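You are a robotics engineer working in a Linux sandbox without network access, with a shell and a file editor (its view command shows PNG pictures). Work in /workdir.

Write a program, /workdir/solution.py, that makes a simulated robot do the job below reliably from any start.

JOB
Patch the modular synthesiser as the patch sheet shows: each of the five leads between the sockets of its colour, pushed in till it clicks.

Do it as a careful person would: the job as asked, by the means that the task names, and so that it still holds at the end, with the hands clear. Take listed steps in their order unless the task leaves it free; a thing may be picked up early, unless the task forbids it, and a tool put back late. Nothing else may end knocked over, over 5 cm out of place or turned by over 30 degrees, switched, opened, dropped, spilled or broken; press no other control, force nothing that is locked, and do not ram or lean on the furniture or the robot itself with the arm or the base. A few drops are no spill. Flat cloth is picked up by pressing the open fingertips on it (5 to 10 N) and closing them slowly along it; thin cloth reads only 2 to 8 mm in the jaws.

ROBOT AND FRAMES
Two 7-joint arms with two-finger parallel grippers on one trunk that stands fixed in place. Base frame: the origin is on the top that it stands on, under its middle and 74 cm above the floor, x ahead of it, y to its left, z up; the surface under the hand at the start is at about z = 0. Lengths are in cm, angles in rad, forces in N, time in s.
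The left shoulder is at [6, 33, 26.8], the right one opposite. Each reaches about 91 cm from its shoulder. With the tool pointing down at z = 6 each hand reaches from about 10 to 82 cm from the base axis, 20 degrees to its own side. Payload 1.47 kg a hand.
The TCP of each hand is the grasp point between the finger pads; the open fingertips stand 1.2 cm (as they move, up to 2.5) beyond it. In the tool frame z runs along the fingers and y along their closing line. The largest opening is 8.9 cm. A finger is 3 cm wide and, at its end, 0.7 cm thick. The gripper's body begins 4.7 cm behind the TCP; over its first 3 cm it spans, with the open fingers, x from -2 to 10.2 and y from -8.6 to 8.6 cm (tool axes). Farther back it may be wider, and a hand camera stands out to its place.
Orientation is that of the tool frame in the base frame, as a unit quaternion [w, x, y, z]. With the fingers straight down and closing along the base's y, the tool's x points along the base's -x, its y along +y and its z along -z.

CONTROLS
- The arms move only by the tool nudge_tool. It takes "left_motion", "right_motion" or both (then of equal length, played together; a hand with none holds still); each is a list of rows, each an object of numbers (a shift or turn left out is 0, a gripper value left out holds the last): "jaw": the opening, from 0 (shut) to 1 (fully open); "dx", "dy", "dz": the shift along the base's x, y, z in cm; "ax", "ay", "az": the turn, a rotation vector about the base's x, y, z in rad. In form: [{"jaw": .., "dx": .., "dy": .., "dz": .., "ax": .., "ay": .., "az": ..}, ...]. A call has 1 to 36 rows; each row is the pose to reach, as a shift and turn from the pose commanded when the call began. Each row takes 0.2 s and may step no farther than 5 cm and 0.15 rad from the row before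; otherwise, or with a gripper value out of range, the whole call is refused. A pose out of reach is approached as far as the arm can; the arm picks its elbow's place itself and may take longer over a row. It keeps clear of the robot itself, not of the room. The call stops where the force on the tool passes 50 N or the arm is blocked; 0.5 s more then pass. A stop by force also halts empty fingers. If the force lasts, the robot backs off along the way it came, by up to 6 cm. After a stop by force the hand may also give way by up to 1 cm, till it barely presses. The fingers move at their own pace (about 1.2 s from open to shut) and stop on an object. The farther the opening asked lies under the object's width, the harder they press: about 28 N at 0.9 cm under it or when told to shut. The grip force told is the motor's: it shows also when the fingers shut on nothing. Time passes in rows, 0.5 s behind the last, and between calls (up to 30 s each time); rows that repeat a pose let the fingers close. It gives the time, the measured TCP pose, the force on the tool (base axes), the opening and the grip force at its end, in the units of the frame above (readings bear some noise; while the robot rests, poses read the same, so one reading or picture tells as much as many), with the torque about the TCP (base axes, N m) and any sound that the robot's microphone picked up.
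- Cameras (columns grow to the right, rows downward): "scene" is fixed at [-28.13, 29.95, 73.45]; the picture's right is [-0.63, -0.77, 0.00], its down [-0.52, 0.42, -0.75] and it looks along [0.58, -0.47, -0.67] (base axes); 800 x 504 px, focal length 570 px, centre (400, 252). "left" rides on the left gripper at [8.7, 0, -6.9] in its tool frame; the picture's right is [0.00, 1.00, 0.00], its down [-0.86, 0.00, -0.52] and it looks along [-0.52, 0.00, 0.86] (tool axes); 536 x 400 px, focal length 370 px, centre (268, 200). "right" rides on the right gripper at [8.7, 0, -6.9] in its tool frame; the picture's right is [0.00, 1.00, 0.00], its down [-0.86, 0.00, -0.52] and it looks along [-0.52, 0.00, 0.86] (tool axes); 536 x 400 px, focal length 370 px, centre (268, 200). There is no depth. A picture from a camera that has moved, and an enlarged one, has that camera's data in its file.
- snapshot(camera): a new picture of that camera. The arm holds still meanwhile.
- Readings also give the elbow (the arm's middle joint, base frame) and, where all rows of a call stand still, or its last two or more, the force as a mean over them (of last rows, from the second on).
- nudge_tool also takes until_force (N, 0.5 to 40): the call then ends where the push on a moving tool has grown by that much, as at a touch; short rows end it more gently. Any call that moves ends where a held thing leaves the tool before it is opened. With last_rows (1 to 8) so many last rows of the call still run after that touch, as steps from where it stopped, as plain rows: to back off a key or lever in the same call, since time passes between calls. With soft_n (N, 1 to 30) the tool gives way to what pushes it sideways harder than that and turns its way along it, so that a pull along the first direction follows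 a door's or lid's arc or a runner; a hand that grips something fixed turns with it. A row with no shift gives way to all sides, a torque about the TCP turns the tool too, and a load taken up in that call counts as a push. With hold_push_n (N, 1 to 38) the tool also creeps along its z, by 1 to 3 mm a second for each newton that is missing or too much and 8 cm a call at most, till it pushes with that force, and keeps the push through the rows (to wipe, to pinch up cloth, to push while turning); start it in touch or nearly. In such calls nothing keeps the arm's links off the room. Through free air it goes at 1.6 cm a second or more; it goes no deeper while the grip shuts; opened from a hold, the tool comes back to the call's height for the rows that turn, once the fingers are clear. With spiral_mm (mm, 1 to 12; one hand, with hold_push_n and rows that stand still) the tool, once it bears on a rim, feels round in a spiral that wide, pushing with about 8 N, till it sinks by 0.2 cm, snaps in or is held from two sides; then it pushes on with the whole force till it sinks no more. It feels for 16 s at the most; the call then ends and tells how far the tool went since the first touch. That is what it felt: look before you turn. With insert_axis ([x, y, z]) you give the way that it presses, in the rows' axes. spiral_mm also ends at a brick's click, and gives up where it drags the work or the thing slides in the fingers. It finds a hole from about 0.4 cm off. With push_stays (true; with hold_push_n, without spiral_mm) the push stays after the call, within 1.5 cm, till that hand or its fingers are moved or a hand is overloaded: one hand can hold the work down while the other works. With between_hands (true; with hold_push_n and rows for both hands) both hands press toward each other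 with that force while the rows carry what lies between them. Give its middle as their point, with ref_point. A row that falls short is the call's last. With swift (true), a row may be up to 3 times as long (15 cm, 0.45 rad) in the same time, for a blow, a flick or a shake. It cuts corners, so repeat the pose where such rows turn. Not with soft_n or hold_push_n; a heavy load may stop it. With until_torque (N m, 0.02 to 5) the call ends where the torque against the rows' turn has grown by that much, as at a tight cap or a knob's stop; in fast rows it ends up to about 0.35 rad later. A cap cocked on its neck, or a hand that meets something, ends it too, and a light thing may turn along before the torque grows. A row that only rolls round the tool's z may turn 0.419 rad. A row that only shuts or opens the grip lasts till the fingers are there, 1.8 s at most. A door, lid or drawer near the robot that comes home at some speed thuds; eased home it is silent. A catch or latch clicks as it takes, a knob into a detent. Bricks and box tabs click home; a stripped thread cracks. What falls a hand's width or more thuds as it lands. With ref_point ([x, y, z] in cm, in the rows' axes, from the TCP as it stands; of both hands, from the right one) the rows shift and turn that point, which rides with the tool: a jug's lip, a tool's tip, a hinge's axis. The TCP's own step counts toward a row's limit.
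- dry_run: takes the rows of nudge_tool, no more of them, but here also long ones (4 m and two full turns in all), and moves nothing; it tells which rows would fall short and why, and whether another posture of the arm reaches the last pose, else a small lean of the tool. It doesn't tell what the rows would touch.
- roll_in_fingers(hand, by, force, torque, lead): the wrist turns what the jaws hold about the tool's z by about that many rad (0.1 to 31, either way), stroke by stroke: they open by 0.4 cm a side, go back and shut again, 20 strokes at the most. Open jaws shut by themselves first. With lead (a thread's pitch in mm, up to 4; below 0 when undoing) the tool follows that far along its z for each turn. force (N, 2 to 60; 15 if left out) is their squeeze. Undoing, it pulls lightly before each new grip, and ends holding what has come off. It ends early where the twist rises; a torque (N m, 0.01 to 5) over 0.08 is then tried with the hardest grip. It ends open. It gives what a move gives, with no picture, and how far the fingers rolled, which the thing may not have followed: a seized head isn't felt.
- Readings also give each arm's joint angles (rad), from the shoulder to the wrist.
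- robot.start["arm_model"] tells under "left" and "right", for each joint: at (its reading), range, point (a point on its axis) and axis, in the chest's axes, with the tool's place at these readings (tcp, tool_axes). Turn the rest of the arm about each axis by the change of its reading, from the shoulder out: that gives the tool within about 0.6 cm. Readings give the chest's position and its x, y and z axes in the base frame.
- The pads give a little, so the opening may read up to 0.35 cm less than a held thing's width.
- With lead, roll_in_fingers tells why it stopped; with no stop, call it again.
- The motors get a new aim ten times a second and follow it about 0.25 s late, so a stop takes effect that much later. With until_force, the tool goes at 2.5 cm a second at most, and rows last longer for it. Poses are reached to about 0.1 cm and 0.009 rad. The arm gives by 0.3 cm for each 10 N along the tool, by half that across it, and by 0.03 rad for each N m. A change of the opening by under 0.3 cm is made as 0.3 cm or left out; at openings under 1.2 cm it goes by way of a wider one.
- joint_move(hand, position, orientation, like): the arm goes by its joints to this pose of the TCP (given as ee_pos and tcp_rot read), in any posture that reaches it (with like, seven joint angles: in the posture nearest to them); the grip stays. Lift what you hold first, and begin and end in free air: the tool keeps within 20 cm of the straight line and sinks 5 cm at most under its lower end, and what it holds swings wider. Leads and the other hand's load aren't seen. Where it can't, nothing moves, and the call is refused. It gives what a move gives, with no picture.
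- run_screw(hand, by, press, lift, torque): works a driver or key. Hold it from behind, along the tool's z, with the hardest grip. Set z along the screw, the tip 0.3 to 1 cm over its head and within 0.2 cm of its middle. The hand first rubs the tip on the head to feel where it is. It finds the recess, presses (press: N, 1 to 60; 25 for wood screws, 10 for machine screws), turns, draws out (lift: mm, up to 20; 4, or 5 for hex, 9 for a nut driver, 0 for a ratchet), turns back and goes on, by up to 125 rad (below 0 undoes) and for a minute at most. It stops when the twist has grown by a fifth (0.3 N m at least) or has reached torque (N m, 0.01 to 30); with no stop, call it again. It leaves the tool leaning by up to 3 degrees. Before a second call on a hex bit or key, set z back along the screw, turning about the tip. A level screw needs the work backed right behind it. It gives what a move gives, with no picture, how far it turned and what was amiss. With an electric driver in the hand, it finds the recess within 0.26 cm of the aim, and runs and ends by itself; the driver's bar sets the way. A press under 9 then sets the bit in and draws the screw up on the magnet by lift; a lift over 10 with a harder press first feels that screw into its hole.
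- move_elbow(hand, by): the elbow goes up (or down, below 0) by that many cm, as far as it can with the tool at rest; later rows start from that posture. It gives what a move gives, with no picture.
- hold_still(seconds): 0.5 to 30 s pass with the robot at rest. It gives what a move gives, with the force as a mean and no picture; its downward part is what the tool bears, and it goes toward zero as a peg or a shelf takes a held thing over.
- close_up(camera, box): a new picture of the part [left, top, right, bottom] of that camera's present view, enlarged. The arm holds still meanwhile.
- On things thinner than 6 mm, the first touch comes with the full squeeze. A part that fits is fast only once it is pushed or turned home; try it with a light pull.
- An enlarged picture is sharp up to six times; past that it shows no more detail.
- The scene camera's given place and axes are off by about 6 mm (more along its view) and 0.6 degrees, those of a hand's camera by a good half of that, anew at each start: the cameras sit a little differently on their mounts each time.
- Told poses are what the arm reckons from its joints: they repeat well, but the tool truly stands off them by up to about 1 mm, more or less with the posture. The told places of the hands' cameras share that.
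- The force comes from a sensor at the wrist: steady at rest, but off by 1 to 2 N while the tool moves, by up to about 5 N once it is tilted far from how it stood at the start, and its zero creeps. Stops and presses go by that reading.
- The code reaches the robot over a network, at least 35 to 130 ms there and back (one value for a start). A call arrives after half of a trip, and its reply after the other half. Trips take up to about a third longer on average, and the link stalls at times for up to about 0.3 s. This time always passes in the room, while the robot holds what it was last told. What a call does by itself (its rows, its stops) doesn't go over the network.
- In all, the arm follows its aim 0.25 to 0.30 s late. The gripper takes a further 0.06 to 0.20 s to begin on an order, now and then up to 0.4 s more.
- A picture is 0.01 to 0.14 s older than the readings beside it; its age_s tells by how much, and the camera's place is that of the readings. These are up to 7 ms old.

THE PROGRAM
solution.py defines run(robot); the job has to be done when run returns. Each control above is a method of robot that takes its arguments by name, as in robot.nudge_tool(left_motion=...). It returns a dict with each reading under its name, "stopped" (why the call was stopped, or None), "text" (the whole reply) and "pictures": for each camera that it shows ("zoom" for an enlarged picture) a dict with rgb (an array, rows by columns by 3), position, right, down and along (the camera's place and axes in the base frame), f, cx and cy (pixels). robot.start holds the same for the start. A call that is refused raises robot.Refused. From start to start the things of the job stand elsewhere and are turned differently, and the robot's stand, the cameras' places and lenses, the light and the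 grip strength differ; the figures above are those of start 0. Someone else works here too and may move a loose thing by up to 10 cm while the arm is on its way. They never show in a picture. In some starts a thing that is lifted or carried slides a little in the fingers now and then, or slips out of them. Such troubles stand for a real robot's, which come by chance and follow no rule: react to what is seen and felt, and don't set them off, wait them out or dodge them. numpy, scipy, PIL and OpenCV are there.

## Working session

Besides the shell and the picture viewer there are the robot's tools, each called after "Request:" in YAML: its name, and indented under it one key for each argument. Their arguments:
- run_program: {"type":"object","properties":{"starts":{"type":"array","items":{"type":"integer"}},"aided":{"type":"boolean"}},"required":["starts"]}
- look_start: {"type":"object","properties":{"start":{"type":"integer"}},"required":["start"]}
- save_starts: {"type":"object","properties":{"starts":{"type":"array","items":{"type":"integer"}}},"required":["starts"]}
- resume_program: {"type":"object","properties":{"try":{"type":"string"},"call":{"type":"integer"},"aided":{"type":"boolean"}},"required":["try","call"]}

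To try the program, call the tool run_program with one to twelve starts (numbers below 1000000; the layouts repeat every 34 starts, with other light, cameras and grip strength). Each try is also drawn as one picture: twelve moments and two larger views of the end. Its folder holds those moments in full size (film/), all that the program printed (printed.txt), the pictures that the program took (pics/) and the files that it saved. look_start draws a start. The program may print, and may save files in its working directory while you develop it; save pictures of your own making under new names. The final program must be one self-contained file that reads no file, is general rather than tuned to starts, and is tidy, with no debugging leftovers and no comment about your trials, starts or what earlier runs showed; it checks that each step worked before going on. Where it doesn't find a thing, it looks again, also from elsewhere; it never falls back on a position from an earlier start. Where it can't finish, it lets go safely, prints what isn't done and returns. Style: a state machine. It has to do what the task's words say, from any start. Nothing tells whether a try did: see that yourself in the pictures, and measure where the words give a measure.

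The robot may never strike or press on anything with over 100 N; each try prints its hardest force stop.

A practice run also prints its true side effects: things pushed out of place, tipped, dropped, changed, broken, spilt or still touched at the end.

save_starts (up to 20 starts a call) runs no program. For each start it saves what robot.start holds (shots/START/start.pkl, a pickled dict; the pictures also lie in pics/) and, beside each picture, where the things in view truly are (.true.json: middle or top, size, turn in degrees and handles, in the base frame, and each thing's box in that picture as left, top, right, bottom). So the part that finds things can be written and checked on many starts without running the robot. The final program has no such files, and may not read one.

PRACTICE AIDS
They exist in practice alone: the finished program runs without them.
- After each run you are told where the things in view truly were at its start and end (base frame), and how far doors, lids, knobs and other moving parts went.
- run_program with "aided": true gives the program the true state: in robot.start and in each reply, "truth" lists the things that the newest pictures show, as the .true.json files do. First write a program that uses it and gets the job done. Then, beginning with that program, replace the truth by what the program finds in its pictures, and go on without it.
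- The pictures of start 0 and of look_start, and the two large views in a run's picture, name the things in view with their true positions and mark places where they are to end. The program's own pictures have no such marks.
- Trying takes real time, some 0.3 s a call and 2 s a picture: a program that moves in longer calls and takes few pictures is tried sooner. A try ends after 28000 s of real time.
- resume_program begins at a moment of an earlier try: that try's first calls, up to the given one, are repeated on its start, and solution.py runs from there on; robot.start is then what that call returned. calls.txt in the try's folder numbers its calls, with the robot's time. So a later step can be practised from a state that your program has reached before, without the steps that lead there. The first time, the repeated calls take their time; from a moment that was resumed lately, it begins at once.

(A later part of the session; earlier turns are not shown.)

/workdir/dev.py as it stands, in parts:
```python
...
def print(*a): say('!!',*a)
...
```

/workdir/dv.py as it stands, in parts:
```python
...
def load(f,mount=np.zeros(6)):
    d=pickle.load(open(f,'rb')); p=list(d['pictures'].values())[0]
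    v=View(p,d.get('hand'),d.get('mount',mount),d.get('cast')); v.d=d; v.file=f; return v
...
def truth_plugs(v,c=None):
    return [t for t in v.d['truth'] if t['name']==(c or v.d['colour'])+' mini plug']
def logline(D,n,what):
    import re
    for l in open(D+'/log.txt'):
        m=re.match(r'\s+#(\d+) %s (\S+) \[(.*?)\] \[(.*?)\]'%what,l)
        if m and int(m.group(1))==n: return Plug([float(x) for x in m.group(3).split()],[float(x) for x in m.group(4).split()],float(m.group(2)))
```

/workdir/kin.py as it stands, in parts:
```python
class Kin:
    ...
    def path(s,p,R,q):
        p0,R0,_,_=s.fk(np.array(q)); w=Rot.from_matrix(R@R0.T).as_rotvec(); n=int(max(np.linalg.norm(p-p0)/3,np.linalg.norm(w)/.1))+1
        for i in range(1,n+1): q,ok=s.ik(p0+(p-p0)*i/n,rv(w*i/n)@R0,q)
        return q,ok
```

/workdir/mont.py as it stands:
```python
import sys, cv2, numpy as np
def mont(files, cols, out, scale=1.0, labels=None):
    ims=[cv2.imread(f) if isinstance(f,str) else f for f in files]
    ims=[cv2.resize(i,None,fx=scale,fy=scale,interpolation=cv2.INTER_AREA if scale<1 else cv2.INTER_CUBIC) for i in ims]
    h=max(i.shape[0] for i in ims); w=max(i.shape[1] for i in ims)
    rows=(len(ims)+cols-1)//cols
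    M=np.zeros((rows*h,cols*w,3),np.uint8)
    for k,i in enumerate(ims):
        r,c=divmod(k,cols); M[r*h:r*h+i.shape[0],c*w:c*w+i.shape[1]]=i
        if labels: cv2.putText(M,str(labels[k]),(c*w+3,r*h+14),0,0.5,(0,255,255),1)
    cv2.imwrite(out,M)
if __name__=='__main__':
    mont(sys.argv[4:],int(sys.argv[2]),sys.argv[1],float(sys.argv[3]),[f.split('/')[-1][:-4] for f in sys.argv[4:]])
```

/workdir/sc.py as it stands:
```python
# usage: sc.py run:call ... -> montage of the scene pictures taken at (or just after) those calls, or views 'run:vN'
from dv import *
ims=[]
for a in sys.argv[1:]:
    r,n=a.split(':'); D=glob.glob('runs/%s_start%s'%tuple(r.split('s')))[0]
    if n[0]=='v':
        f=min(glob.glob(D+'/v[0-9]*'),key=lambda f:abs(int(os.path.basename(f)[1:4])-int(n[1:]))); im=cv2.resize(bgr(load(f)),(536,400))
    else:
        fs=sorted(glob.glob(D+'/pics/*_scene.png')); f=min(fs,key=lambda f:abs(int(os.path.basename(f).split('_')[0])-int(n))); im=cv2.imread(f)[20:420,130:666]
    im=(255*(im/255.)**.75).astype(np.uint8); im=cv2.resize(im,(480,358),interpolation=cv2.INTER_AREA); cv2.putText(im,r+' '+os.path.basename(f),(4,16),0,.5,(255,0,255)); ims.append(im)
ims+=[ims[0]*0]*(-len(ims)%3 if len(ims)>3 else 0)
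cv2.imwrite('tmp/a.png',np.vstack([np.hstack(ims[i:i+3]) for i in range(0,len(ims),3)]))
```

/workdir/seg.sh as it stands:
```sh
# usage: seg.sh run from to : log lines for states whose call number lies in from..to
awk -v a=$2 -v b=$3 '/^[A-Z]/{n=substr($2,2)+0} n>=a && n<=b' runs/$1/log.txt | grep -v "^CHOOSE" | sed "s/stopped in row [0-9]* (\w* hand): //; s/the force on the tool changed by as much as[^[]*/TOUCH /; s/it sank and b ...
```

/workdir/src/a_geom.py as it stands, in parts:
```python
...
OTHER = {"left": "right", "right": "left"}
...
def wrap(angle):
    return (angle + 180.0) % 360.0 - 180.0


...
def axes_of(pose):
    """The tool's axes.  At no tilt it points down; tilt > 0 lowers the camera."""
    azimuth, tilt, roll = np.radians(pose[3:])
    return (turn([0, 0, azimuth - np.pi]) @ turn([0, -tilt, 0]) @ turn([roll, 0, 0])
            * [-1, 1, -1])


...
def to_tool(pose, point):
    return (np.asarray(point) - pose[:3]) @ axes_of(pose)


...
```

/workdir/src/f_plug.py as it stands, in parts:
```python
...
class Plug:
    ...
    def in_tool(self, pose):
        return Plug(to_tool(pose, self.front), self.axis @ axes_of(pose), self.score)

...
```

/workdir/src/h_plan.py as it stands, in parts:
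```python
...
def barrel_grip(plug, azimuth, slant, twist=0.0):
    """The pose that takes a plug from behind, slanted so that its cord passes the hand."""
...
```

```bash
cd /workdir; python sc.py 026s10:v250 026s10:v254 026s10:v278 026s10:v299 026s10:v333 026s10:v353 026s25:v369 026s25:v371 026s25:v398 026s25:v429 026s25:382 026s10:258; python - <<'E'
from dv import *
for f in ['10/v250_catch_yellow','10/v274_catch_yellow','10/v299_catch_yellow','10/v353_catch_yellow','25/v369_catch_green','25/v398_catch_green','25/v429_catch_green']:
    v=load('runs/026_start%s.pkl'%f); h=v.d['hand']; P=v.d['pose'][OTHER[h]]; print(f,v.d['pose'][h],P)
    for t in truth_plugs(v): print('   ',t['centre'],t.get('tilt'),to_tool(P,t['centre']))
E
```

```text
10/v250_catch_yellow [17.47 -9.55 32.86 90.07 24.08  0.07] [ 22.   -25.36  51.98 -89.84  -0.24  -0.08]
    [17.2, -16.3, 24.2] 21 [-9.19  4.81 27.73]
    [22.0, -22.8, 49.9] 90 [-2.57 -0.    2.07]
10/v274_catch_yellow [25.62 -8.76 32.76  9.87 23.96 -0.1 ] [ 21.99 -25.44  51.98 -90.    -0.08  -0.08]
    [17.5, -17.3, 23.7] 21 [-8.18  4.53 28.26]
    [22.0, -22.9, 49.9] 90 [-2.54 -0.01  2.08]
10/v299_catch_yellow [  16.78  -17.66   32.81 -189.95   24.12   -0.1 ] [ 22.02 -25.4   52.01 -89.84  -0.08  -0.08]
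    [18.8, -17.1, 24.1] 20 [-8.35  3.24 27.89]
    [22.0, -22.9, 50.3] 80 [-2.5   0.02  1.71]
10/v353_catch_yellow [25.62 -8.78 32.85  9.84 23.97  0.02] [ 22.02 -25.42  52.01 -90.    -0.24  -0.08]
    [18.1, -16.8, 26.7] 21 [-8.73  3.96 25.27]
    [22.0, -22.9, 50.5] 75 [-2.53  0.02  1.5 ]
25/v369_catch_green [  17.52   -9.47   32.8  -270.09   24.      0.02] [ 22.03 -25.39  52.02 -90.16  -0.08   0.08]
    [22.0, -22.5, 50.2] 71 [-2.89  0.04  1.82]
    [26.4, -15.2, 26.7] 24 [-10.24  -4.38  25.3 ]
25/v398_catch_green [  25.63   -8.76   32.9  -349.82   24.08   -0.41] [ 22.03 -25.39  52.02 -90.16  -0.08   0.08]
    [22.0, -22.5, 50.2] 71 [-2.89  0.04  1.82]
    [26.2, -15.2, 26.6] 24 [-10.24  -4.18  25.4 ]
25/v429_catch_green [  16.76  -17.64   32.82 -549.99   23.96    0.13] [ 22.03 -25.39  52.02 -90.16  -0.08   0.08]
    [22.0, -22.5, 50.2] 72 [-2.89  0.04  1.82]
    [25.9, -15.8, 26.2] 23 [-9.64 -3.88 25.8 ]
```

View /workdir/tmp/a.png

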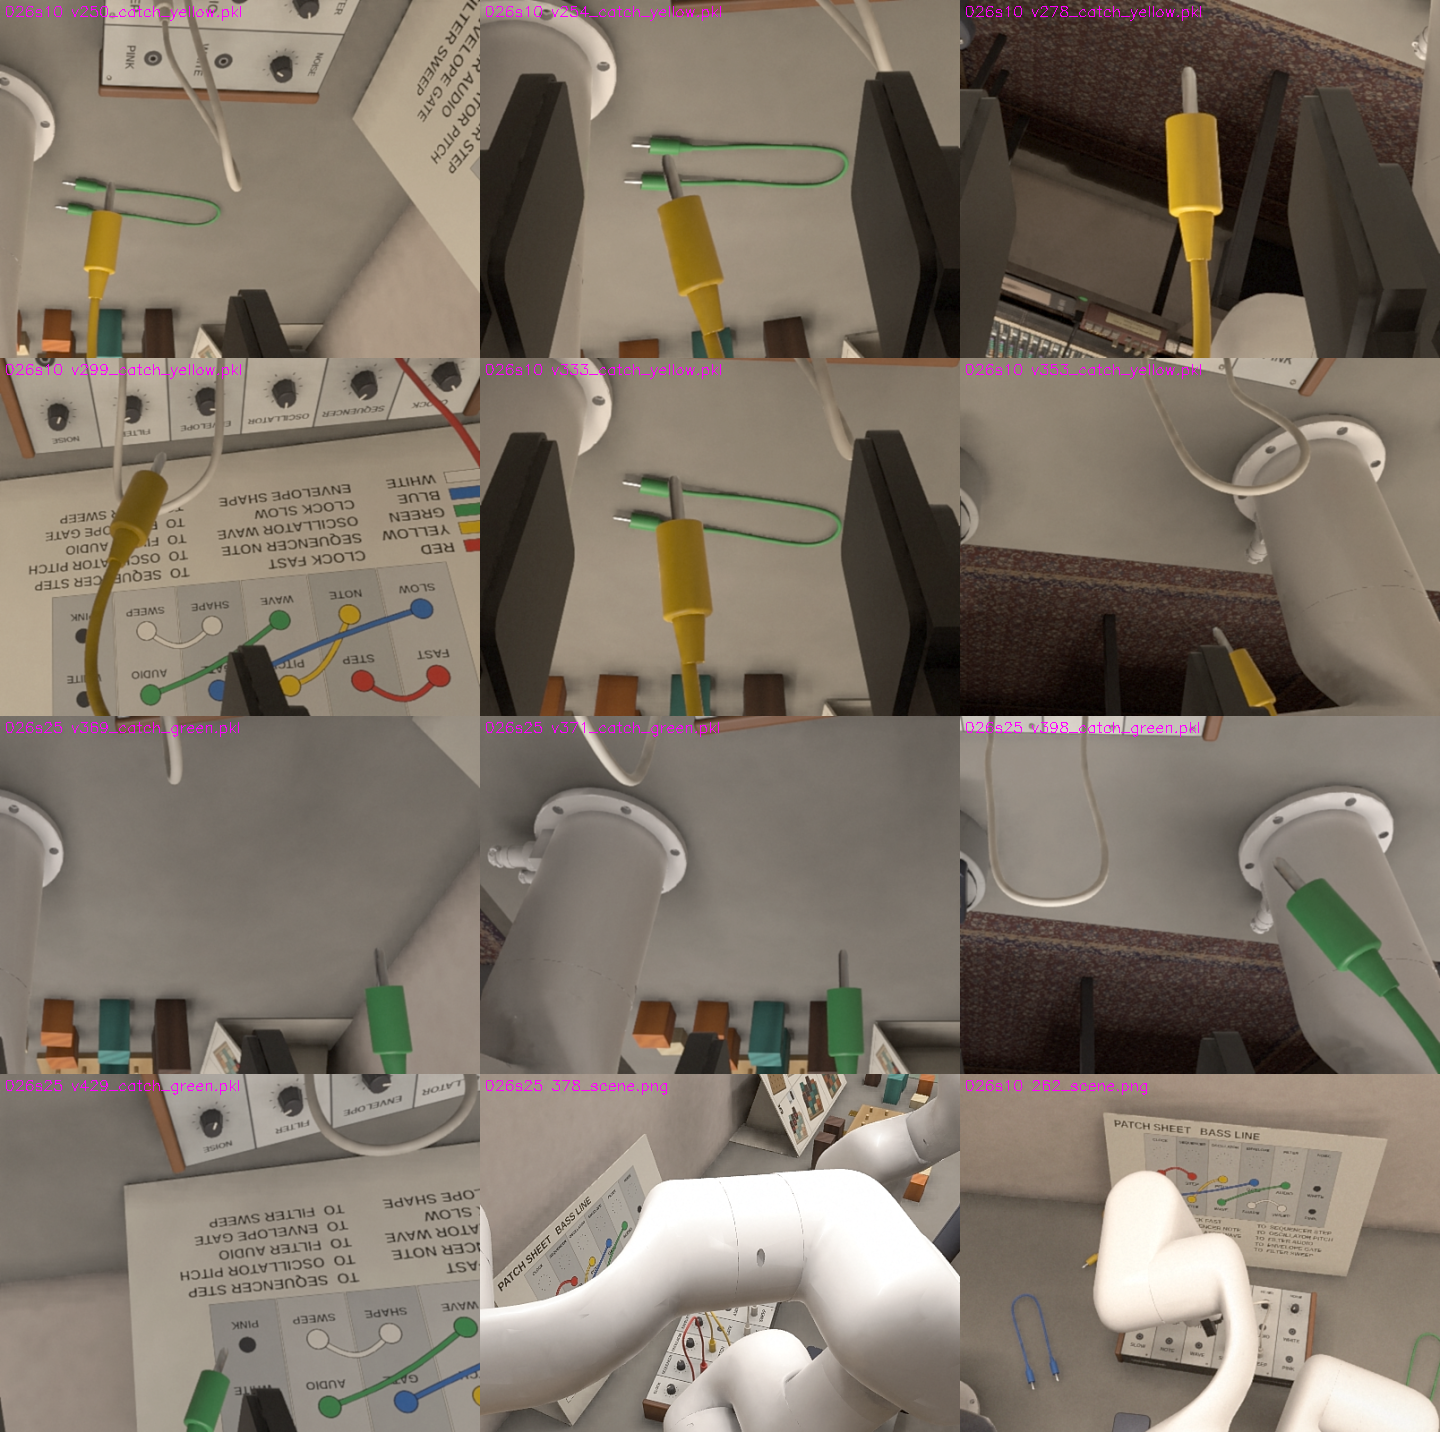

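```bash
cd /workdir; bash seg.sh 026_start19 310 392 135 | head -60; bash seg.sh 026_start4 219 270 135 | head -40
```

```text
INSERT_SECOND #310 t=614 yellow right 
   #315 TOUCH 'left', [22.83, 12.0, 9.2], [0.0, -0.3, 1.0], 1.15)] d0.04
   #317 held_plug 0.69 [ 0.25 -0.12  3.04] [0.26 0.   0.97] err [ 0.08 -0.15  0.01] tilt 0/1
   #319 TOUCH 'left', [24.2, 11.85, 8.39], [0.3, 0.6, 1.2], 1.15)] d0.81
   #320 TOUCH 'left', [24.21, 11.81, 8.4], [-0.3, 0.5, 3.6], 1.15)] d0.80
   #322 standing 1.00 [23.77 12.23  5.33] [-0. -0. -1.] err [ 0.07  0.03 -0.07] tilt 0/1
   #325 TOUCH 'left', [24.34, 11.85, 8.4], [-0.5, 0.5, 4.6], 1.15)] d0.90
   #327 standing 0.98 [23.77 12.23  5.38] [-0. -0. -1.] err [ 0.07  0.03 -0.02] tilt 0/1
   #330 TOUCH 'left', [24.38, 11.89, 8.37], [0.1, -1.2, 4.3], 1.22)] d0.86
   #332 standing 0.98 [23.77 12.23  5.38] [-0. -0. -1.] err [ 0.07  0.03 -0.02] tilt 0/1
   #335 TOUCH 'left', [24.28, 11.89, 8.34], [-1.3, 0.9, 4.4], 1.15)] d0.89
   #337 standing 1.01 [23.77 12.23  5.35] [-0. -0. -1.] err [-0.03  0.03 -0.05] tilt 0/1
   #340 TOUCH 'left', [24.28, 11.91, 8.34], [-0.3, -0.1, 5.1], 1.15)] d0.92
!! INSERT_SECOND: the yellow plug does not click in
RECOVER #341 t=668 yellow right 
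INSERT_SECOND #344 t=672 yellow right 
   #349 TOUCH 'left', [22.95, 12.04, 9.12], [0.0, -0.2, 1.8], 1.15)] d0.14
   #351 held_plug 0.70 [ 0.23 -0.06  2.96] [0.23 0.   0.97] err [ 0.09 -0.12 -0.01] tilt 2/1
   #353 TOUCH 'left', [23.95, 12.05, 8.43], [0.8, -0.9, 1.6], 1.15)] d0.72
   #354 TOUCH 'left', [23.95, 12.03, 8.38], [1.6, -2.8, 1.3], 1.15)] d0.77
   #356 standing 0.93 [23.78 12.24  5.4 ] [-0. -0. -1.] err [ 0.08  0.04 -0.1 ] tilt 0/1
   #359 TOUCH 'left', [24.3, 11.86, 8.3], [-1.0, 0.5, 4.3], 1.15)] d0.96
   #361 standing 1.00 [23.78 12.24  5.35] [-0. -0. -1.] err [ 0.08  0.04 -0.05] tilt 0/1
   #364 TOUCH 'left', [24.27, 11.88, 8.31], [-1.4, 0.4, 5.4], 1.15)] d0.91
   #366 standing 1.01 [23.78 12.24  5.35] [-0. -0. -1.] err [-0.02  0.04 -0.05] tilt 0/1
   #369 TOUCH 'left', [24.31, 11.88, 8.26], [0.3, -1.9, 4.4], 1.15)] d1.00
   #371 standing 0.99 [23.78 12.24  5.38] [-0. -0. -1.] err [-0.02  0.04 -0.02] tilt 0/1
   #374 TOUCH ['heard: snap'] [('left', [24.3, 11.8, 7.77], [-0.9, -0.3, 2.1], 1.15)] d1.45
!! INSERT_SECOND: the yellow plug does not click in
RECOVER #375 t=725 yellow right 
   #377  ['heard: pop'] [('left', [24.3, 11.83, 11.84], [0.7, -0.1, 0.7], 1.15)] 
INSERT_SECOND #378 t=728 yellow right 
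   #383 TOUCH 'left', [22.91, 12.11, 9.15], [0.0, -0.7, 1.8], 1.15)] d0.08
   #385 held_plug 0.71 [ 0.11 -0.07  3.02] [0.23 0.   0.97] err [ 0.   -0.01  0.03] tilt 1/0
   #387 TOUCH 'left', [24.38, 11.76, 8.29], [-0.4, 0.0, 1.8], 1.15)] d0.84
   #388 TOUCH ['heard: snap'] [('left', [24.39, 11.75, 7.74], [-0.1, 0.0, 2.5], 1.15)] d1.38
   #390 standing 1.02 [23.77 12.24  4.73] [-0. -0. -1.] err [-0.03  0.04 -0.07] tilt 0/1
INSERT_SECOND #219 t=375 white left 
   #224 TOUCH 'right', [19.12, -3.33, 9.26], [0.2, 0.7, 0.8], 1.2)] d-0.00
   #226 held_plug 0.69 [ 0.24 -0.06  3.11] [0.31 0.   0.95] err [ 0.12 -0.09 -0.04] tilt 3/1
   #228 TOUCH 'right', [20.54, -3.35, 8.94], [0.3, 2.3, 2.1], 1.2)] d0.29
   #230  'right', [20.58, -3.26, 8.41], [-0.5, 1.7, 7.2], 1.15)] d0.82
   #231 TOUCH 'right', [20.55, -3.07, 7.72], [-0.5, 0.7, 1.4], 1.15)] d1.50
   #233 standing 0.65 [20.48 -4.18  5.37] [-0. -0. -1.] err [ 0.08 -0.08 -0.13] tilt 0/3
   #236 TOUCH 'right', [20.56, -3.42, 8.2], [0.7, 1.7, -0.1], 1.15)] d1.05
   #238 standing 0.71 [20.48 -4.18  5.42] [-0. -0. -1.] err [ 0.08 -0.08 -0.08] tilt 0/3
   #241 TOUCH 'right', [20.52, -3.33, 7.9], [0.1, 2.6, 0.6], 1.15)] d1.32
   #243 standing 0.68 [20.48 -4.18  5.42] [-0. -0. -1.] err [ 0.08  0.02 -0.08] tilt 0/3
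   #246 TOUCH 'right', [20.57, -3.22, 7.87], [0.1, 2.3, 1.3], 1.15)] d1.31
   #248 standing 0.67 [20.48 -4.18  5.42] [-0. -0. -1.] err [ 0.08  0.02 -0.08] tilt 0/3
!! INSERT_SECOND: the white plug does not click in
RECOVER #252 t=449 white left 
INSERT_SECOND #255 t=452 white left 
   #260 TOUCH 'right', [19.17, -3.4, 8.53], [0.1, 0.9, 0.3], 1.15)] d0.73
   #262 held_plug 0.72 [-0.15 -0.06  2.45] [0.23 0.   0.97] err [ 0.05 -0.06 -0.02] tilt 2/4
   #264 TOUCH 'right', [20.52, -3.61, 7.9], [0.8, 3.2, -0.1], 1.15)] d0.69
   #266 standing 0.64 [20.46 -4.16  5.62] [-0. -0. -1.] err [-0.14  0.14  0.12] tilt 0/3
   #269 TOUCH ['heard: snap'] [('right', [20.56, -3.44, 7.86], [0.7, 1.9, 0.1], 1.15)] d1.40
   #271 standing 0.63 [20.46 -4.16  4.87] [-0. -0. -1.] err [-0.04  0.04  0.07] tilt 0/0
```

```bash
cd /workdir; for s in 1 14 21 19 4 25 16 10; do bash seg.sh 026_start$s 0 900 200 | awk -v s=$s '/^INSERT/{if(l)print l; l=s" "$2" "substr($4,1,1)} /^[A-H,J-Z]/{if(l)print l; l=""} l&&/standing/{match($0,/\[[^]]*\]/); split(substr($0,RSTART+1,RLENGTH-2),a," "); l=l" ["a[3]-4.8"]"} l&&/held_plug/{l=l" t"$NF} l&&/ d-?[0-9]/{l=l" "($0~/snap/?"*":"")($0~/SANK/?"S":"")$NF} END{if(l)print l}'; done | cut -c1-150
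```

```text
1 #91 r d0.01 t2/0 d0.72 [0.73] d1.01 [0.55] *d1.40 [-0.05]
1 #132 r d0.17 t0/0 d0.87 [0.5] *d1.43 [-0.05]
1 #179 w d-0.08 t2/0 d0.89 [0.52] *d1.64 [0.03]
1 #215 w d0.01 t0/1 d0.91 *d1.41 [0.03]
1 #259 y d-0.12 t0/1 d0.16 Sd0.87 [0.58] *d1.64 [0]
1 #297 y d0.02 t0/1 d0.86 *d1.58 [0]
1 #343 g d-0.04 t0/1 [0.63] d0.98 [0.55] *d1.41 [-0.05]
1 #385 g d0.15 t3/3 [0.53] d1.22 [0.18] *d1.42 [-0.05]
1 #454 b d-0.18 t0/1 d0.88 [0.55] *d1.67 [-0.05]
1 #490 b d0.04 t3/4 *d1.43 [-0.02]
14 #83 r d-0.10 t0/1 d0.60 [0.85] d0.66 [0.73] d0.88 [0.5] *d1.47 [-0.02]
14 #129 r d0.10 t1/0 *d1.64 [0]
14 #188 w d-0.14 t0/1 d0.87 [0.55] *d1.58 [0.03]
14 #224 w d0.02 t0/1 d0.90 *d1.39 [0.08]
14 #270 y d-0.08 t0/1 [0.5] *d1.43 [0.1]
14 #306 y d0.05 t0/0 d0.87 *d1.35 [0.52] d1.47 [-0.03]
14 #357 g d-0.03 t0/0 d0.58 [0.9] d0.90 [0.65] *d1.42 [-0.07]
14 #398 g d0.02 t0/0 *d1.56 [-0.03]
14 #441 b d0.04 t0/1 [0.53] *d1.29 [0.1]
14 #477 b d-0.08 t0/1 d0.85 *d1.39 [0.05]
21 #73 r d-0.26 t0/0 d0.91 [0.55] *d1.25 [0.2] d1.42 [-0.05]
21 #114 r d0.15 t0/2 *d1.39 [-0.03]
21 #157 w d-0.11 t0/1 d0.91 [0.48] *d1.57 [0]
21 #193 w d0.06 t0/1 d0.86 *d1.42 [-0.13]
21 #237 y d-0.14 t2/1 d0.77 [0.62] *d1.61 [-0.05]
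21 #273 y d-0.01 t0/1 d0.87 *d1.37 [0]
21 #318 g d0.03 t2/0 d0.13 Sd0.85 [0.53] *d1.46 [-0.05]
21 #356 g d0.13 t0/0 [0.53] d1.12 [0.28] *d1.48 [-0.05]
21 #424 b d0.06 t0/0 d0.83 [0.52] *d1.41 [0.32] d1.29 [0.27] d1.24 [0.22]
21 #470 b d0.03 t0/1 d0.87 *d1.39 [0]
19 #75 r d-0.29 t0/2 [0.52] d1.19 [0.17] *d1.40 [-0.03]
19 #118 r d0.04 t0/0 *d1.38 [-0.02]
19 #161 w d-0.09 t0/1 d0.84 [0.6] d1.05 [0.5] *d1.41 [0.07]
19 #201 w d0.03 t2/3 *d1.49 [0.08]
19 #273 y d-0.05 t0/0 d0.91 [0.55] *d1.56 [-0.1]
19 #310 y d0.04 t0/1 d0.81 d0.80 [0.53] d0.90 [0.58] d0.86 [0.58] d0.89 [0.55] d0.92
19 #344 y d0.14 t2/1 d0.72 d0.77 [0.6] d0.96 [0.55] d0.91 [0.55] d1.00 [0.58] *d1.45
19 #378 y d0.08 t1/0 d0.84 *d1.38 [-0.07]
4 #183 w d-0.22 t0/2 [0.5] *d1.29 [0.15]
4 #219 w d-0.00 t3/1 d0.29 d0.82 d1.50 [0.57] d1.05 [0.62] d1.32 [0.62] d1.31 [0.62]
4 #255 w d0.73 t2/4 d0.69 [0.82] *d1.40 [0.07]
4 #321 y d-0.05 t0/1 [0.53] *d1.33 [0.1]
4 #357 y d0.11 t1/1 *d1.50 [0]
4 #455 g d-0.06 t0/0 d0.74 [0.72] d0.59 [0.77] d0.82 [0.62] *d1.59 [-0.03]
4 #501 g d0.10 t8/5 d0.82 [0.62] *d1.39 [-0.08]
4 #565 b d0.01 t0/0 [0.55] *d1.28 [0.12]
4 #601 b d0.03 t3/4 *d1.53 [-0.03]
25 #87 r d-0.08 t0/1 d0.88 [0.52] *d1.59 [0]
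25 #123 r d0.07 t0/0 d0.85 *d1.37 [-0.05]
25 #167 w d-0.06 t0/1 d0.84 [0.55] *d1.35 [0]
25 #204 w d0.00 t0/3 d0.84 *d1.43 [0]
25 #250 y d-0.04 t2/0 d0.84 [0.52] *d1.56 [-0.05]
25 #286 y d-0.03 t2/3 *d1.39 [0.05]
16 #88 r d-0.03 t1/1 [0.55] *d1.36 [0.08]
16 #124 r d-0.03 t2/0 d0.90 *d1.38 [-0.03]
16 #336 g d-0.13 t0/1 d0.88 [0.52] *d1.66 [-0.08]
16 #372 g d0.17 t2/1 *d1.41 [-0.05]
10 #91 r d-0.21 t0/0 d0.91 [0.6] *d1.37 [0]
10 #127 r d0.02 t0/2 *d1.44 [0]
10 #178 w d-0.11 t2/1 d0.86 [0.58] *d1.37 [0]
10 #215 w d0.08 t0/0 *d1.42 [-0.03]
```

```bash
cd /workdir; cat > t51.py <<'E'
from dv import *
import re
for D in sorted(glob.glob('runs/02[3-6]_start*')):
    if not os.path.exists(D+'/log.txt'): continue
    L=open(D+'/log.txt').read().split('\n')
    for i,l in enumerate(L):
        if not l.startswith('CATCH'): continue
        seg=[]
        for x in L[i+1:]:
            if not x.startswith(('  ','!!')): break
            seg.append(x)
        ok=not any(x.startswith('!!') for x in seg)
        ns=[int(x.split()[0][1:]) for x in seg if 'plug_in_air' in x and '#' in x]
        if not ns: continue
        fs=glob.glob(D+'/v%03d_*'%ns[0]); 
        if not fs: continue
        v=load(fs[0]); h=v.d['hand']; P=v.d['pose'][OTHER[h]]; p=logline(D,ns[0],'plug_in_air'); t=p.in_tool(P)
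        g=barrel_grip(p,v.d['pose'][h][3],24)
        print('%-8s'%(D[5:8]+'s'+D.split('start')[1]),v.d['colour'][0],h[0],'ok ' if ok else 'BAD',t.front.round(1),np.degrees(t.axis[:2]).round(),'az %4.0f'%wrap(v.d['pose'][h][3]-P[3]),'hand %2.0f'%np.degrees(np.arccos(-axes_of(g)[2,2])),'%.2f'%p.score)
E
python t51.py | awk '{k=$1 $2; if(!(k in s)||$4=="BAD"){print}; s[k]=1}' | cut -c1-90 | head -80
```

```text
025s0    r l ok  [-11.5  -0.6  30. ] [ 2. -2.] az  180 hand 26 0.97
025s0    y r ok  [-11.7  -0.1  30.4] [ 1. -0.] az  180 hand 25 0.90
025s0    b r ok  [-11.3   0.9  29.8] [ 2. -1.] az -180 hand 26 0.98
025s1    r l ok  [-11.5   0.9  30.4] [3. 3.] az -179 hand 27 0.98
025s1    w r ok  [-11.5   1.1  30.3] [2. 4.] az -180 hand 27 0.79
025s1    y r ok  [-11.2  -1.2  30.3] [ 3. -3.] az -180 hand 28 0.99
025s1    g l ok  [-11.1  -1.3  30.3] [ 3. -4.] az -180 hand 28 0.97
025s10   r l ok  [-11.3   1.4  30. ] [3. 4.] az -180 hand 27 0.84
025s10   w r ok  [-11.1  -0.9  30.2] [ 4. -3.] az -180 hand 28 0.67
025s10   y l BAD [-9.4  4.7 28.7] [-18.  -6.] az -180 hand  8 0.88
025s10   y l BAD [-8.3  4.5 29.1] [-17.  -2.] az  180 hand  7 0.78
025s10   y l BAD [-8.4  4.4 29.2] [-19.  -2.] az  180 hand  5 0.89
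025s14   r l ok  [-11.3  -0.2  29.9] [-1. -2.] az -180 hand 24 0.71
025s14   y r ok  [-10.9  -1.3  30.5] [ 3. -3.] az  180 hand 28 0.97
025s14   g l ok  [-11.6  -0.8  30.2] [ 2. -3.] az  180 hand 26 0.95
025s14   b r ok  [-10.9   0.4  30.5] [5. 2.] az -180 hand 29 0.91
025s16   r r ok  [-11.2   1.4  30.3] [-0. -3.] az  180 hand 24 0.92
025s16   w r ok  [-11.3   0.5  29.9] [3. 2.] az  180 hand 27 0.62
025s16   g l ok  [-10.8  -0.4  30.4] [ 4. -2.] az  180 hand 28 0.90
025s19   r l ok  [-11.4   1.3  30.2] [3. 4.] az  155 hand 29 0.85
025s19   w r ok  [-11.2   0.6  30.3] [3. 3.] az  180 hand 27 0.58
025s19   y r ok  [-11.8  -0.8  30.1] [ 2. -3.] az -180 hand 26 0.92
025s21   r l ok  [-11.5  -1.2  30.1] [ 2. -4.] az -180 hand 26 0.83
025s21   w r ok  [-11.3   1.2  30.5] [1. 4.] az  180 hand 25 0.59
025s21   y r ok  [-11.1  -1.3  30.2] [ 3. -4.] az -180 hand 28 0.96
025s21   g l ok  [-10.5   2.   30.2] [5. 6.] az  180 hand 29 0.89
025s22   r l ok  [-11.    0.8  30.3] [4. 3.] az -180 hand 29 0.83
025s22   w r ok  [-11.    1.   30.2] [3. 2.] az  180 hand 27 0.67
025s22   y r ok  [-11.3   0.5  30.3] [3. 3.] az  180 hand 27 0.89
025s22   g l ok  [-12.6  -0.7  29.3] [ 2. -4.] az  180 hand 27 0.64
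025s22   b l ok  [-11.3   1.3  30.3] [3. 3.] az  180 hand 28 0.78
025s5    r l ok  [-10.8   1.3  30.4] [4. 3.] az  180 hand 28 0.96
025s5    y r ok  [-11.    0.6  30.3] [4. 3.] az -180 hand 28 0.95
025s5    g l BAD [-10.4  -3.3  29. ] [-10.   2.] az  180 hand 14 0.94
025s5    g l BAD [-10.5  -3.1  29.2] [-10.   3.] az -180 hand 14 0.98
025s5    g l BAD [-10.6  -3.1  29.2] [-10.   3.] az  180 hand 14 0.99
025s6    r l ok  [-11.8  -1.2  29.8] [ 3. -4.] az  180 hand 27 0.67
025s6    w r ok  [-11.5   0.6  30.3] [3. 2.] az -180 hand 27 0.59
025s6    y r ok  [-11.4   0.4  30.3] [3. 2.] az -180 hand 27 0.87
025s6    g l ok  [-11.7  -0.9  29.8] [ 2. -3.] az  180 hand 26 0.88
025s6    b l ok  [-11.2   1.2  30.4] [3. 4.] az  180 hand 27 0.87
025s9    r l ok  [-10.8  -0.8  30.5] [ 4. -3.] az  180 hand 28 0.92
025s9    w r ok  [-12.3   3.   30. ] [-1.  9.] az -180 hand 25 0.57
025s9    y r ok  [-11.4   0.7  30.3] [3. 2.] az  180 hand 28 0.93
025s9    g l ok  [-10.9   1.1  30.4] [4. 3.] az -180 hand 28 0.86
026s1    r l ok  [-11.5   1.   30.3] [3. 3.] az -180 hand 27 0.94
026s1    w r ok  [-11.6   1.3  30.2] [2. 4.] az  180 hand 27 0.77
026s1    y r ok  [-10.9  -1.2  30.8] [ 4. -3.] az -180 hand 28 0.97
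026s1    g l ok  [-11.1  -0.6  30.3] [ 3. -2.] az  180 hand 28 0.94
026s1    b r ok  [-11.2   0.7  30.3] [2. 3.] az  180 hand 26 0.89
026s10   r l ok  [-10.7   1.   29.4] [3. 3.] az  180 hand 28 0.89
026s10   w r ok  [-9.8 -1.6 30.2] [ 5. -5.] az -180 hand 30 0.50
026s10   y l BAD [-9.3  4.8 28.5] [-18.  -7.] az  180 hand  9 0.91
026s10   y l BAD [-8.4  4.7 29. ] [-17.   3.] az  100 hand 29 0.67
026s10   y l BAD [-8.2  2.5 29.2] [-17.  -4.] az -100 hand 30 0.63
026s10   y l BAD [-8.7  3.  28.7] [-17.  -0.] az -180 hand  7 0.78
026s14   r l ok  [-11.1  -0.8  29.6] [ 3. -3.] az  180 hand 28 1.04
026s14   w r ok  [-10.9  -0.9  30. ] [ 4. -3.] az -180 hand 28 0.67
026s14   y r ok  [-10.9  -1.4  30.4] [ 3. -4.] az -180 hand 27 0.98
026s14   g l ok  [-11.6  -1.   30.3] [ 3. -3.] az -180 hand 27 0.96
026s14   b r ok  [-11.4   0.5  30.3] [4. 2.] az  180 hand 28 0.89
026s16   r l ok  [-10.5   2.3  30.3] [ 2. -3.] az -179 hand 26 0.95
026s16   g l ok  [-11.1   1.1  30.4] [3. 3.] az -180 hand 28 0.87
026s19   r l ok  [-11.3   1.3  30.2] [4. 4.] az  155 hand 29 0.84
026s19   w r ok  [-11.2   0.7  30.3] [3. 3.] az  179 hand 28 0.62
026s19   y l ok  [-11.1  -0.3  29.1] [ 3. -3.] az -180 hand 27 0.84
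026s21   r l ok  [-11.   -0.6  30.3] [ 2. -3.] az -180 hand 26 0.82
026s21   w r ok  [-11.4   1.3  30.2] [1. 4.] az -180 hand 25 0.70
026s21   y r ok  [-10.9  -1.   30.4] [ 4. -3.] az  180 hand 28 0.94
026s21   g l ok  [-10.7   2.1  30.2] [5. 6.] az  180 hand 30 0.85
026s21   b r ok  [-11.1   0.6  30.5] [4. 2.] az -155 hand 27 0.97
026s25   r l ok  [-11.    0.8  30.2] [4. 3.] az  180 hand 28 0.88
026s25   w r ok  [-11.2   1.2  30.3] [2. 4.] az  180 hand 27 0.70
026s25   y r ok  [-11.2  -1.1  30.2] [ 2. -3.] az  180 hand 26 0.92
026s4    w r ok  [-11.6   0.9  30. ] [2. 2.] az  180 hand 26 0.68
026s4    y r ok  [-11.2   0.7  30.4] [4. 2.] az  180 hand 28 0.97
026s4    g l ok  [-11.3  -0.2  30.4] [ 3. -2.] az -180 hand 27 0.94
026s4    b r ok  [-11.3  -1.2  30. ] [ 4. -4.] az  180 hand 28 0.99
026s8    r l ok  [-11.4   0.6  30.3] [2. 1.] az -180 hand 26 0.79
026s8    w r ok  [-10.8   0.7  30.2] [3. 3.] az -180 hand 28 0.76
```

```bash
cd /workdir; cp -r src src_bak2; cat ed.py; cat src/c_view.py | sed -n 1,75p; sed -n 1,107p src/d_synth.py
```

```text
def sub(p,*pairs):
    if isinstance(pairs[0],str): pairs=[pairs]
    s=open(p).read()
    for a,b in pairs:
        assert a in s,(p,a); s=s.replace(a,b)
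    open(p,'w').write(s)
def between(p,a,b,new):
    s=open(p).read(); i=s.index(a); j=s.index(b,i) if b else len(s); open(p,'w').write(s[:i]+new+s[j:])


# ----------------------------------------------------------------- pictures

CAMERA_IN_TOOL = np.array([8.7, 0.0, -6.9])
CAMERA_PITCH = 31.0


def camera_pose(target, distance, azimuth, tilt):
    """The pose in which a hand's camera looks at a point from that far."""
    pitch = np.radians(CAMERA_PITCH)
    ahead = CAMERA_IN_TOOL + distance * np.array([-np.sin(pitch), 0, np.cos(pitch)])
    return pose_at(target, azimuth, tilt, ref=ahead)


class View:
    """A picture with its camera.  `mount` corrects the camera's told place and axes."""

    def __init__(self, picture, camera, mount=np.zeros(6), cast=None):
        self.rgb = np.asarray(picture["rgb"], np.float32)
        self.camera = camera
        self.cast = colour_cast([self]) if cast is None else cast
        self.f = float(picture["f"])
        self.centre = np.array([picture["cx"], picture["cy"]], float) - 0.5
        self.told_place = np.array(picture["position"], float)
        self.told_axes = np.array([picture[k] for k in ("right", "down", "along")], float).T
        self.correct(mount)

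    def correct(self, mount):
        self.place = self.told_place + self.told_axes @ mount[:3]
        self.axes = self.told_axes @ turn(mount[3:])

    def in_tool(self, pose):
        """The same picture, with its camera given in the frame of the hand at a pose."""
        view = copy.copy(self)
        view.place, view.axes = to_tool(pose, self.place), axes_of(pose).T @ self.axes
        return view

    def project(self, points):
        local = (np.asarray(points) - self.place) @ self.axes
        return self.centre + self.f * local[..., :2] / np.maximum(local[..., 2:], 1e-3)

    def ray(self, pixels):
        flat = (np.asarray(pixels, float) - self.centre) / self.f
        return np.concatenate([flat, np.ones_like(flat[..., :1])], -1) @ self.axes.T

    def on_level(self, pixels, z):
        ray = self.ray(pixels)
        return self.place + ray * (z - self.place[2]) / ray[..., 2:]

    def scale(self, point):
        """Pixels for each cm at that point."""
        return self.f / ((np.asarray(point) - self.place) @ self.axes[:, 2])

    def shows(self, points, border=0):
        return self.covers(self.project(points), border)

    def covers(self, pixels, border):
        return ((pixels >= border) & (pixels <= np.array(self.rgb.shape[1::-1]) - 1 - border)).all(-1)

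    def sample(self, points, image=None):
        return sample(self.rgb if image is None else image, self.project(points))


def sample(image, pixels):
    """The picture's values at any array of pixel places."""
    pixels = np.asarray(pixels, np.float32)
    flat = pixels.reshape(-1, 2)
    padded = np.concatenate([flat, np.zeros((-len(flat) % 512, 2), np.float32)]).reshape(-1, 512, 2)
    values = cv2.remap(image, padded, None, cv2.INTER_LINEAR, borderMode=cv2.BORDER_REPLICATE)
    return values.reshape(-1, *image.shape[2:])[:len(flat)].reshape(pixels.shape[:-1] + image.shape[2:])


# -------------------------------------------------- finding the synthesiser

def level_grid(x_range, y_range, z, density):
    """Points of a level plane, as an image with x along its rows."""
    xs = np.arange(x_range[0], x_range[1], 1 / density)
    ys = np.arange(y_range[0], y_range[1], 1 / density)
    return np.stack(np.broadcast_arrays(xs[:, None], ys[None], z), -1)


def polar_grid(radius, density):
    n = int(radius * density)
    x, y = np.mgrid[-n:n + 1, -n:n + 1] / density
    return np.hypot(x, y), np.arctan2(y, x)


def mean_under(image, weights):
    return cv2.filter2D(image, -1, (weights / weights.sum()).astype(np.float32),
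                        borderType=cv2.BORDER_REPLICATE)


def ring_contrast(grey, density, inner=0.33, outer=0.62):
    """How much darker than all around it a ring is, for each place of an image."""
    r, angle = polar_grid(outer + 0.45, density)
    ring = (r >= inner) & (r < outer - 0.03)
    around = (r > outer + 0.05) & (r < outer + 0.38)
    contrasts = []
    for middle in np.arange(4) * np.pi / 2:
        quarter = np.cos(angle - middle) > 0.6
        light = mean_under(grey, around & quarter)
        contrasts.append((light - mean_under(grey, ring & quarter)) / (light + 15))
    return np.min(contrasts, 0)


def search_synth(view):
    """The rough frame of the synthesiser from its pattern of sockets and knobs, and a score."""
    density = 6
    grid = level_grid((4, 46), (-52, 38), PANEL_Z, density)
    maps = []
    for lift, inner, outer, spread in ((0.0, 0.3, 0.62, 3), (0.9, 0.0, 0.9, 5)):
        points = grid + lift * UP
        contrast = ring_contrast(view.sample(points).mean(-1), density, inner, outer)
        contrast = np.clip(contrast, 0, 0.3) * view.shows(points, 3)
        maps.append(cv2.GaussianBlur(cv2.dilate(contrast, np.ones((spread, spread))), (0, 0), 1))
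    best = (0.0, None)
    for yaw in np.arange(-45, 45.1, 1.0):
        frame = Frame(0, 0, yaw)
        total = sum(np.roll(layer, -np.round(spot[:2] * density).astype(int), (0, 1))
                    for layer, spots in zip(maps, (SOCKETS, KNOBS)) for spot in frame.to_base(spots))
        i, j = np.unravel_index(total.argmax(), total.shape)
        if total[i, j] > best[0]:
            best = (total[i, j], Frame(*grid[i, j, :2], yaw))
    return best[1], best[0] / (0.3 * (len(SOCKETS) + len(KNOBS)))


def peak_of(score):
    """The place of an image's highest value, finer than a pixel."""
    i, j = np.unravel_index(score[1:-1, 1:-1].argmax(), np.subtract(score.shape, 2))
    near = score[i:i + 3, j:j + 3]
    fine = [0.5 * (a - c) / min(a - 2 * b + c, -1e-9) for a, b, c in (near[:, 1], near[1])]
    return np.array([i + 1, j + 1]) + np.clip(fine, -1, 1)


def spot_rings(view, frame, reach=0.9):
    """The pixels of those sockets that a picture shows free near their expected places."""
    density, found = 20, {}
    half = reach + 1.1
    r, _ = polar_grid(1.0, density)
    for index, centre in enumerate(frame.to_base(SOCKETS, PANEL_Z)):
        if not view.shows(centre, 0.9 * view.scale(centre)) or view.scale(centre) < 6:
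            continue
        grid = centre + level_grid((-half, half), (-half, half), 0.0, density)
        grey = view.sample(grid).mean(-1)
        contrast = ring_contrast(grey, density)[22:-22, 22:-22]
        if contrast.max() < 0.25:
            continue
        edge = mean_under(grey, (r > 0.62) & (r < 0.87)) - mean_under(grey, (r > 0.37) & (r < 0.62))
        edge = cv2.GaussianBlur(edge, (0, 0), 1.0)[22:-22, 22:-22]
        place = peak_of(np.where(ndimage.maximum_filter(contrast, 7) == contrast.max(), edge, 0))
        found[index] = view.project(grid[22, 22] + np.r_[place / density, 0])
    return found


def fit_synth(sightings, frame, mounts=None):
    """Fit the frame to (view, rings) pairs; with `mounts` also the cameras' mounts.

    Gives the frame, the mounts and the number of rings that agree.
    """
    cameras = sorted(mounts or ())
    spread = np.array([0.35] * 3 + [0.007] * 3)

    def misses(values):
        sockets = Frame(*values[:3]).to_base(SOCKETS, PANEL_Z)
        parts = []
        for view, rings in sightings:
            if cameras:
                view.correct(values[3:].reshape(-1, 6)[cameras.index(view.camera)] * spread)
            for index, pixel in rings.items():
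                parts.append((view.project(sockets[index]) - pixel) / view.scale(sockets[index]))
        return np.reshape(parts, (-1, 2))

    start = np.concatenate([frame.origin[:2], [frame.yaw]] + [mounts[c] / spread for c in cameras])
    values = least_squares(lambda v: np.r_[misses(v).ravel() / 0.08, 0.5 * v[3:]], start,
                           loss="soft_l1").x
    agreeing = int((np.linalg.norm(misses(values), axis=1) < 0.2).sum())
    return Frame(*values[:3]), dict(zip(cameras, values[3:].reshape(-1, 6) * spread)), agreeing
```

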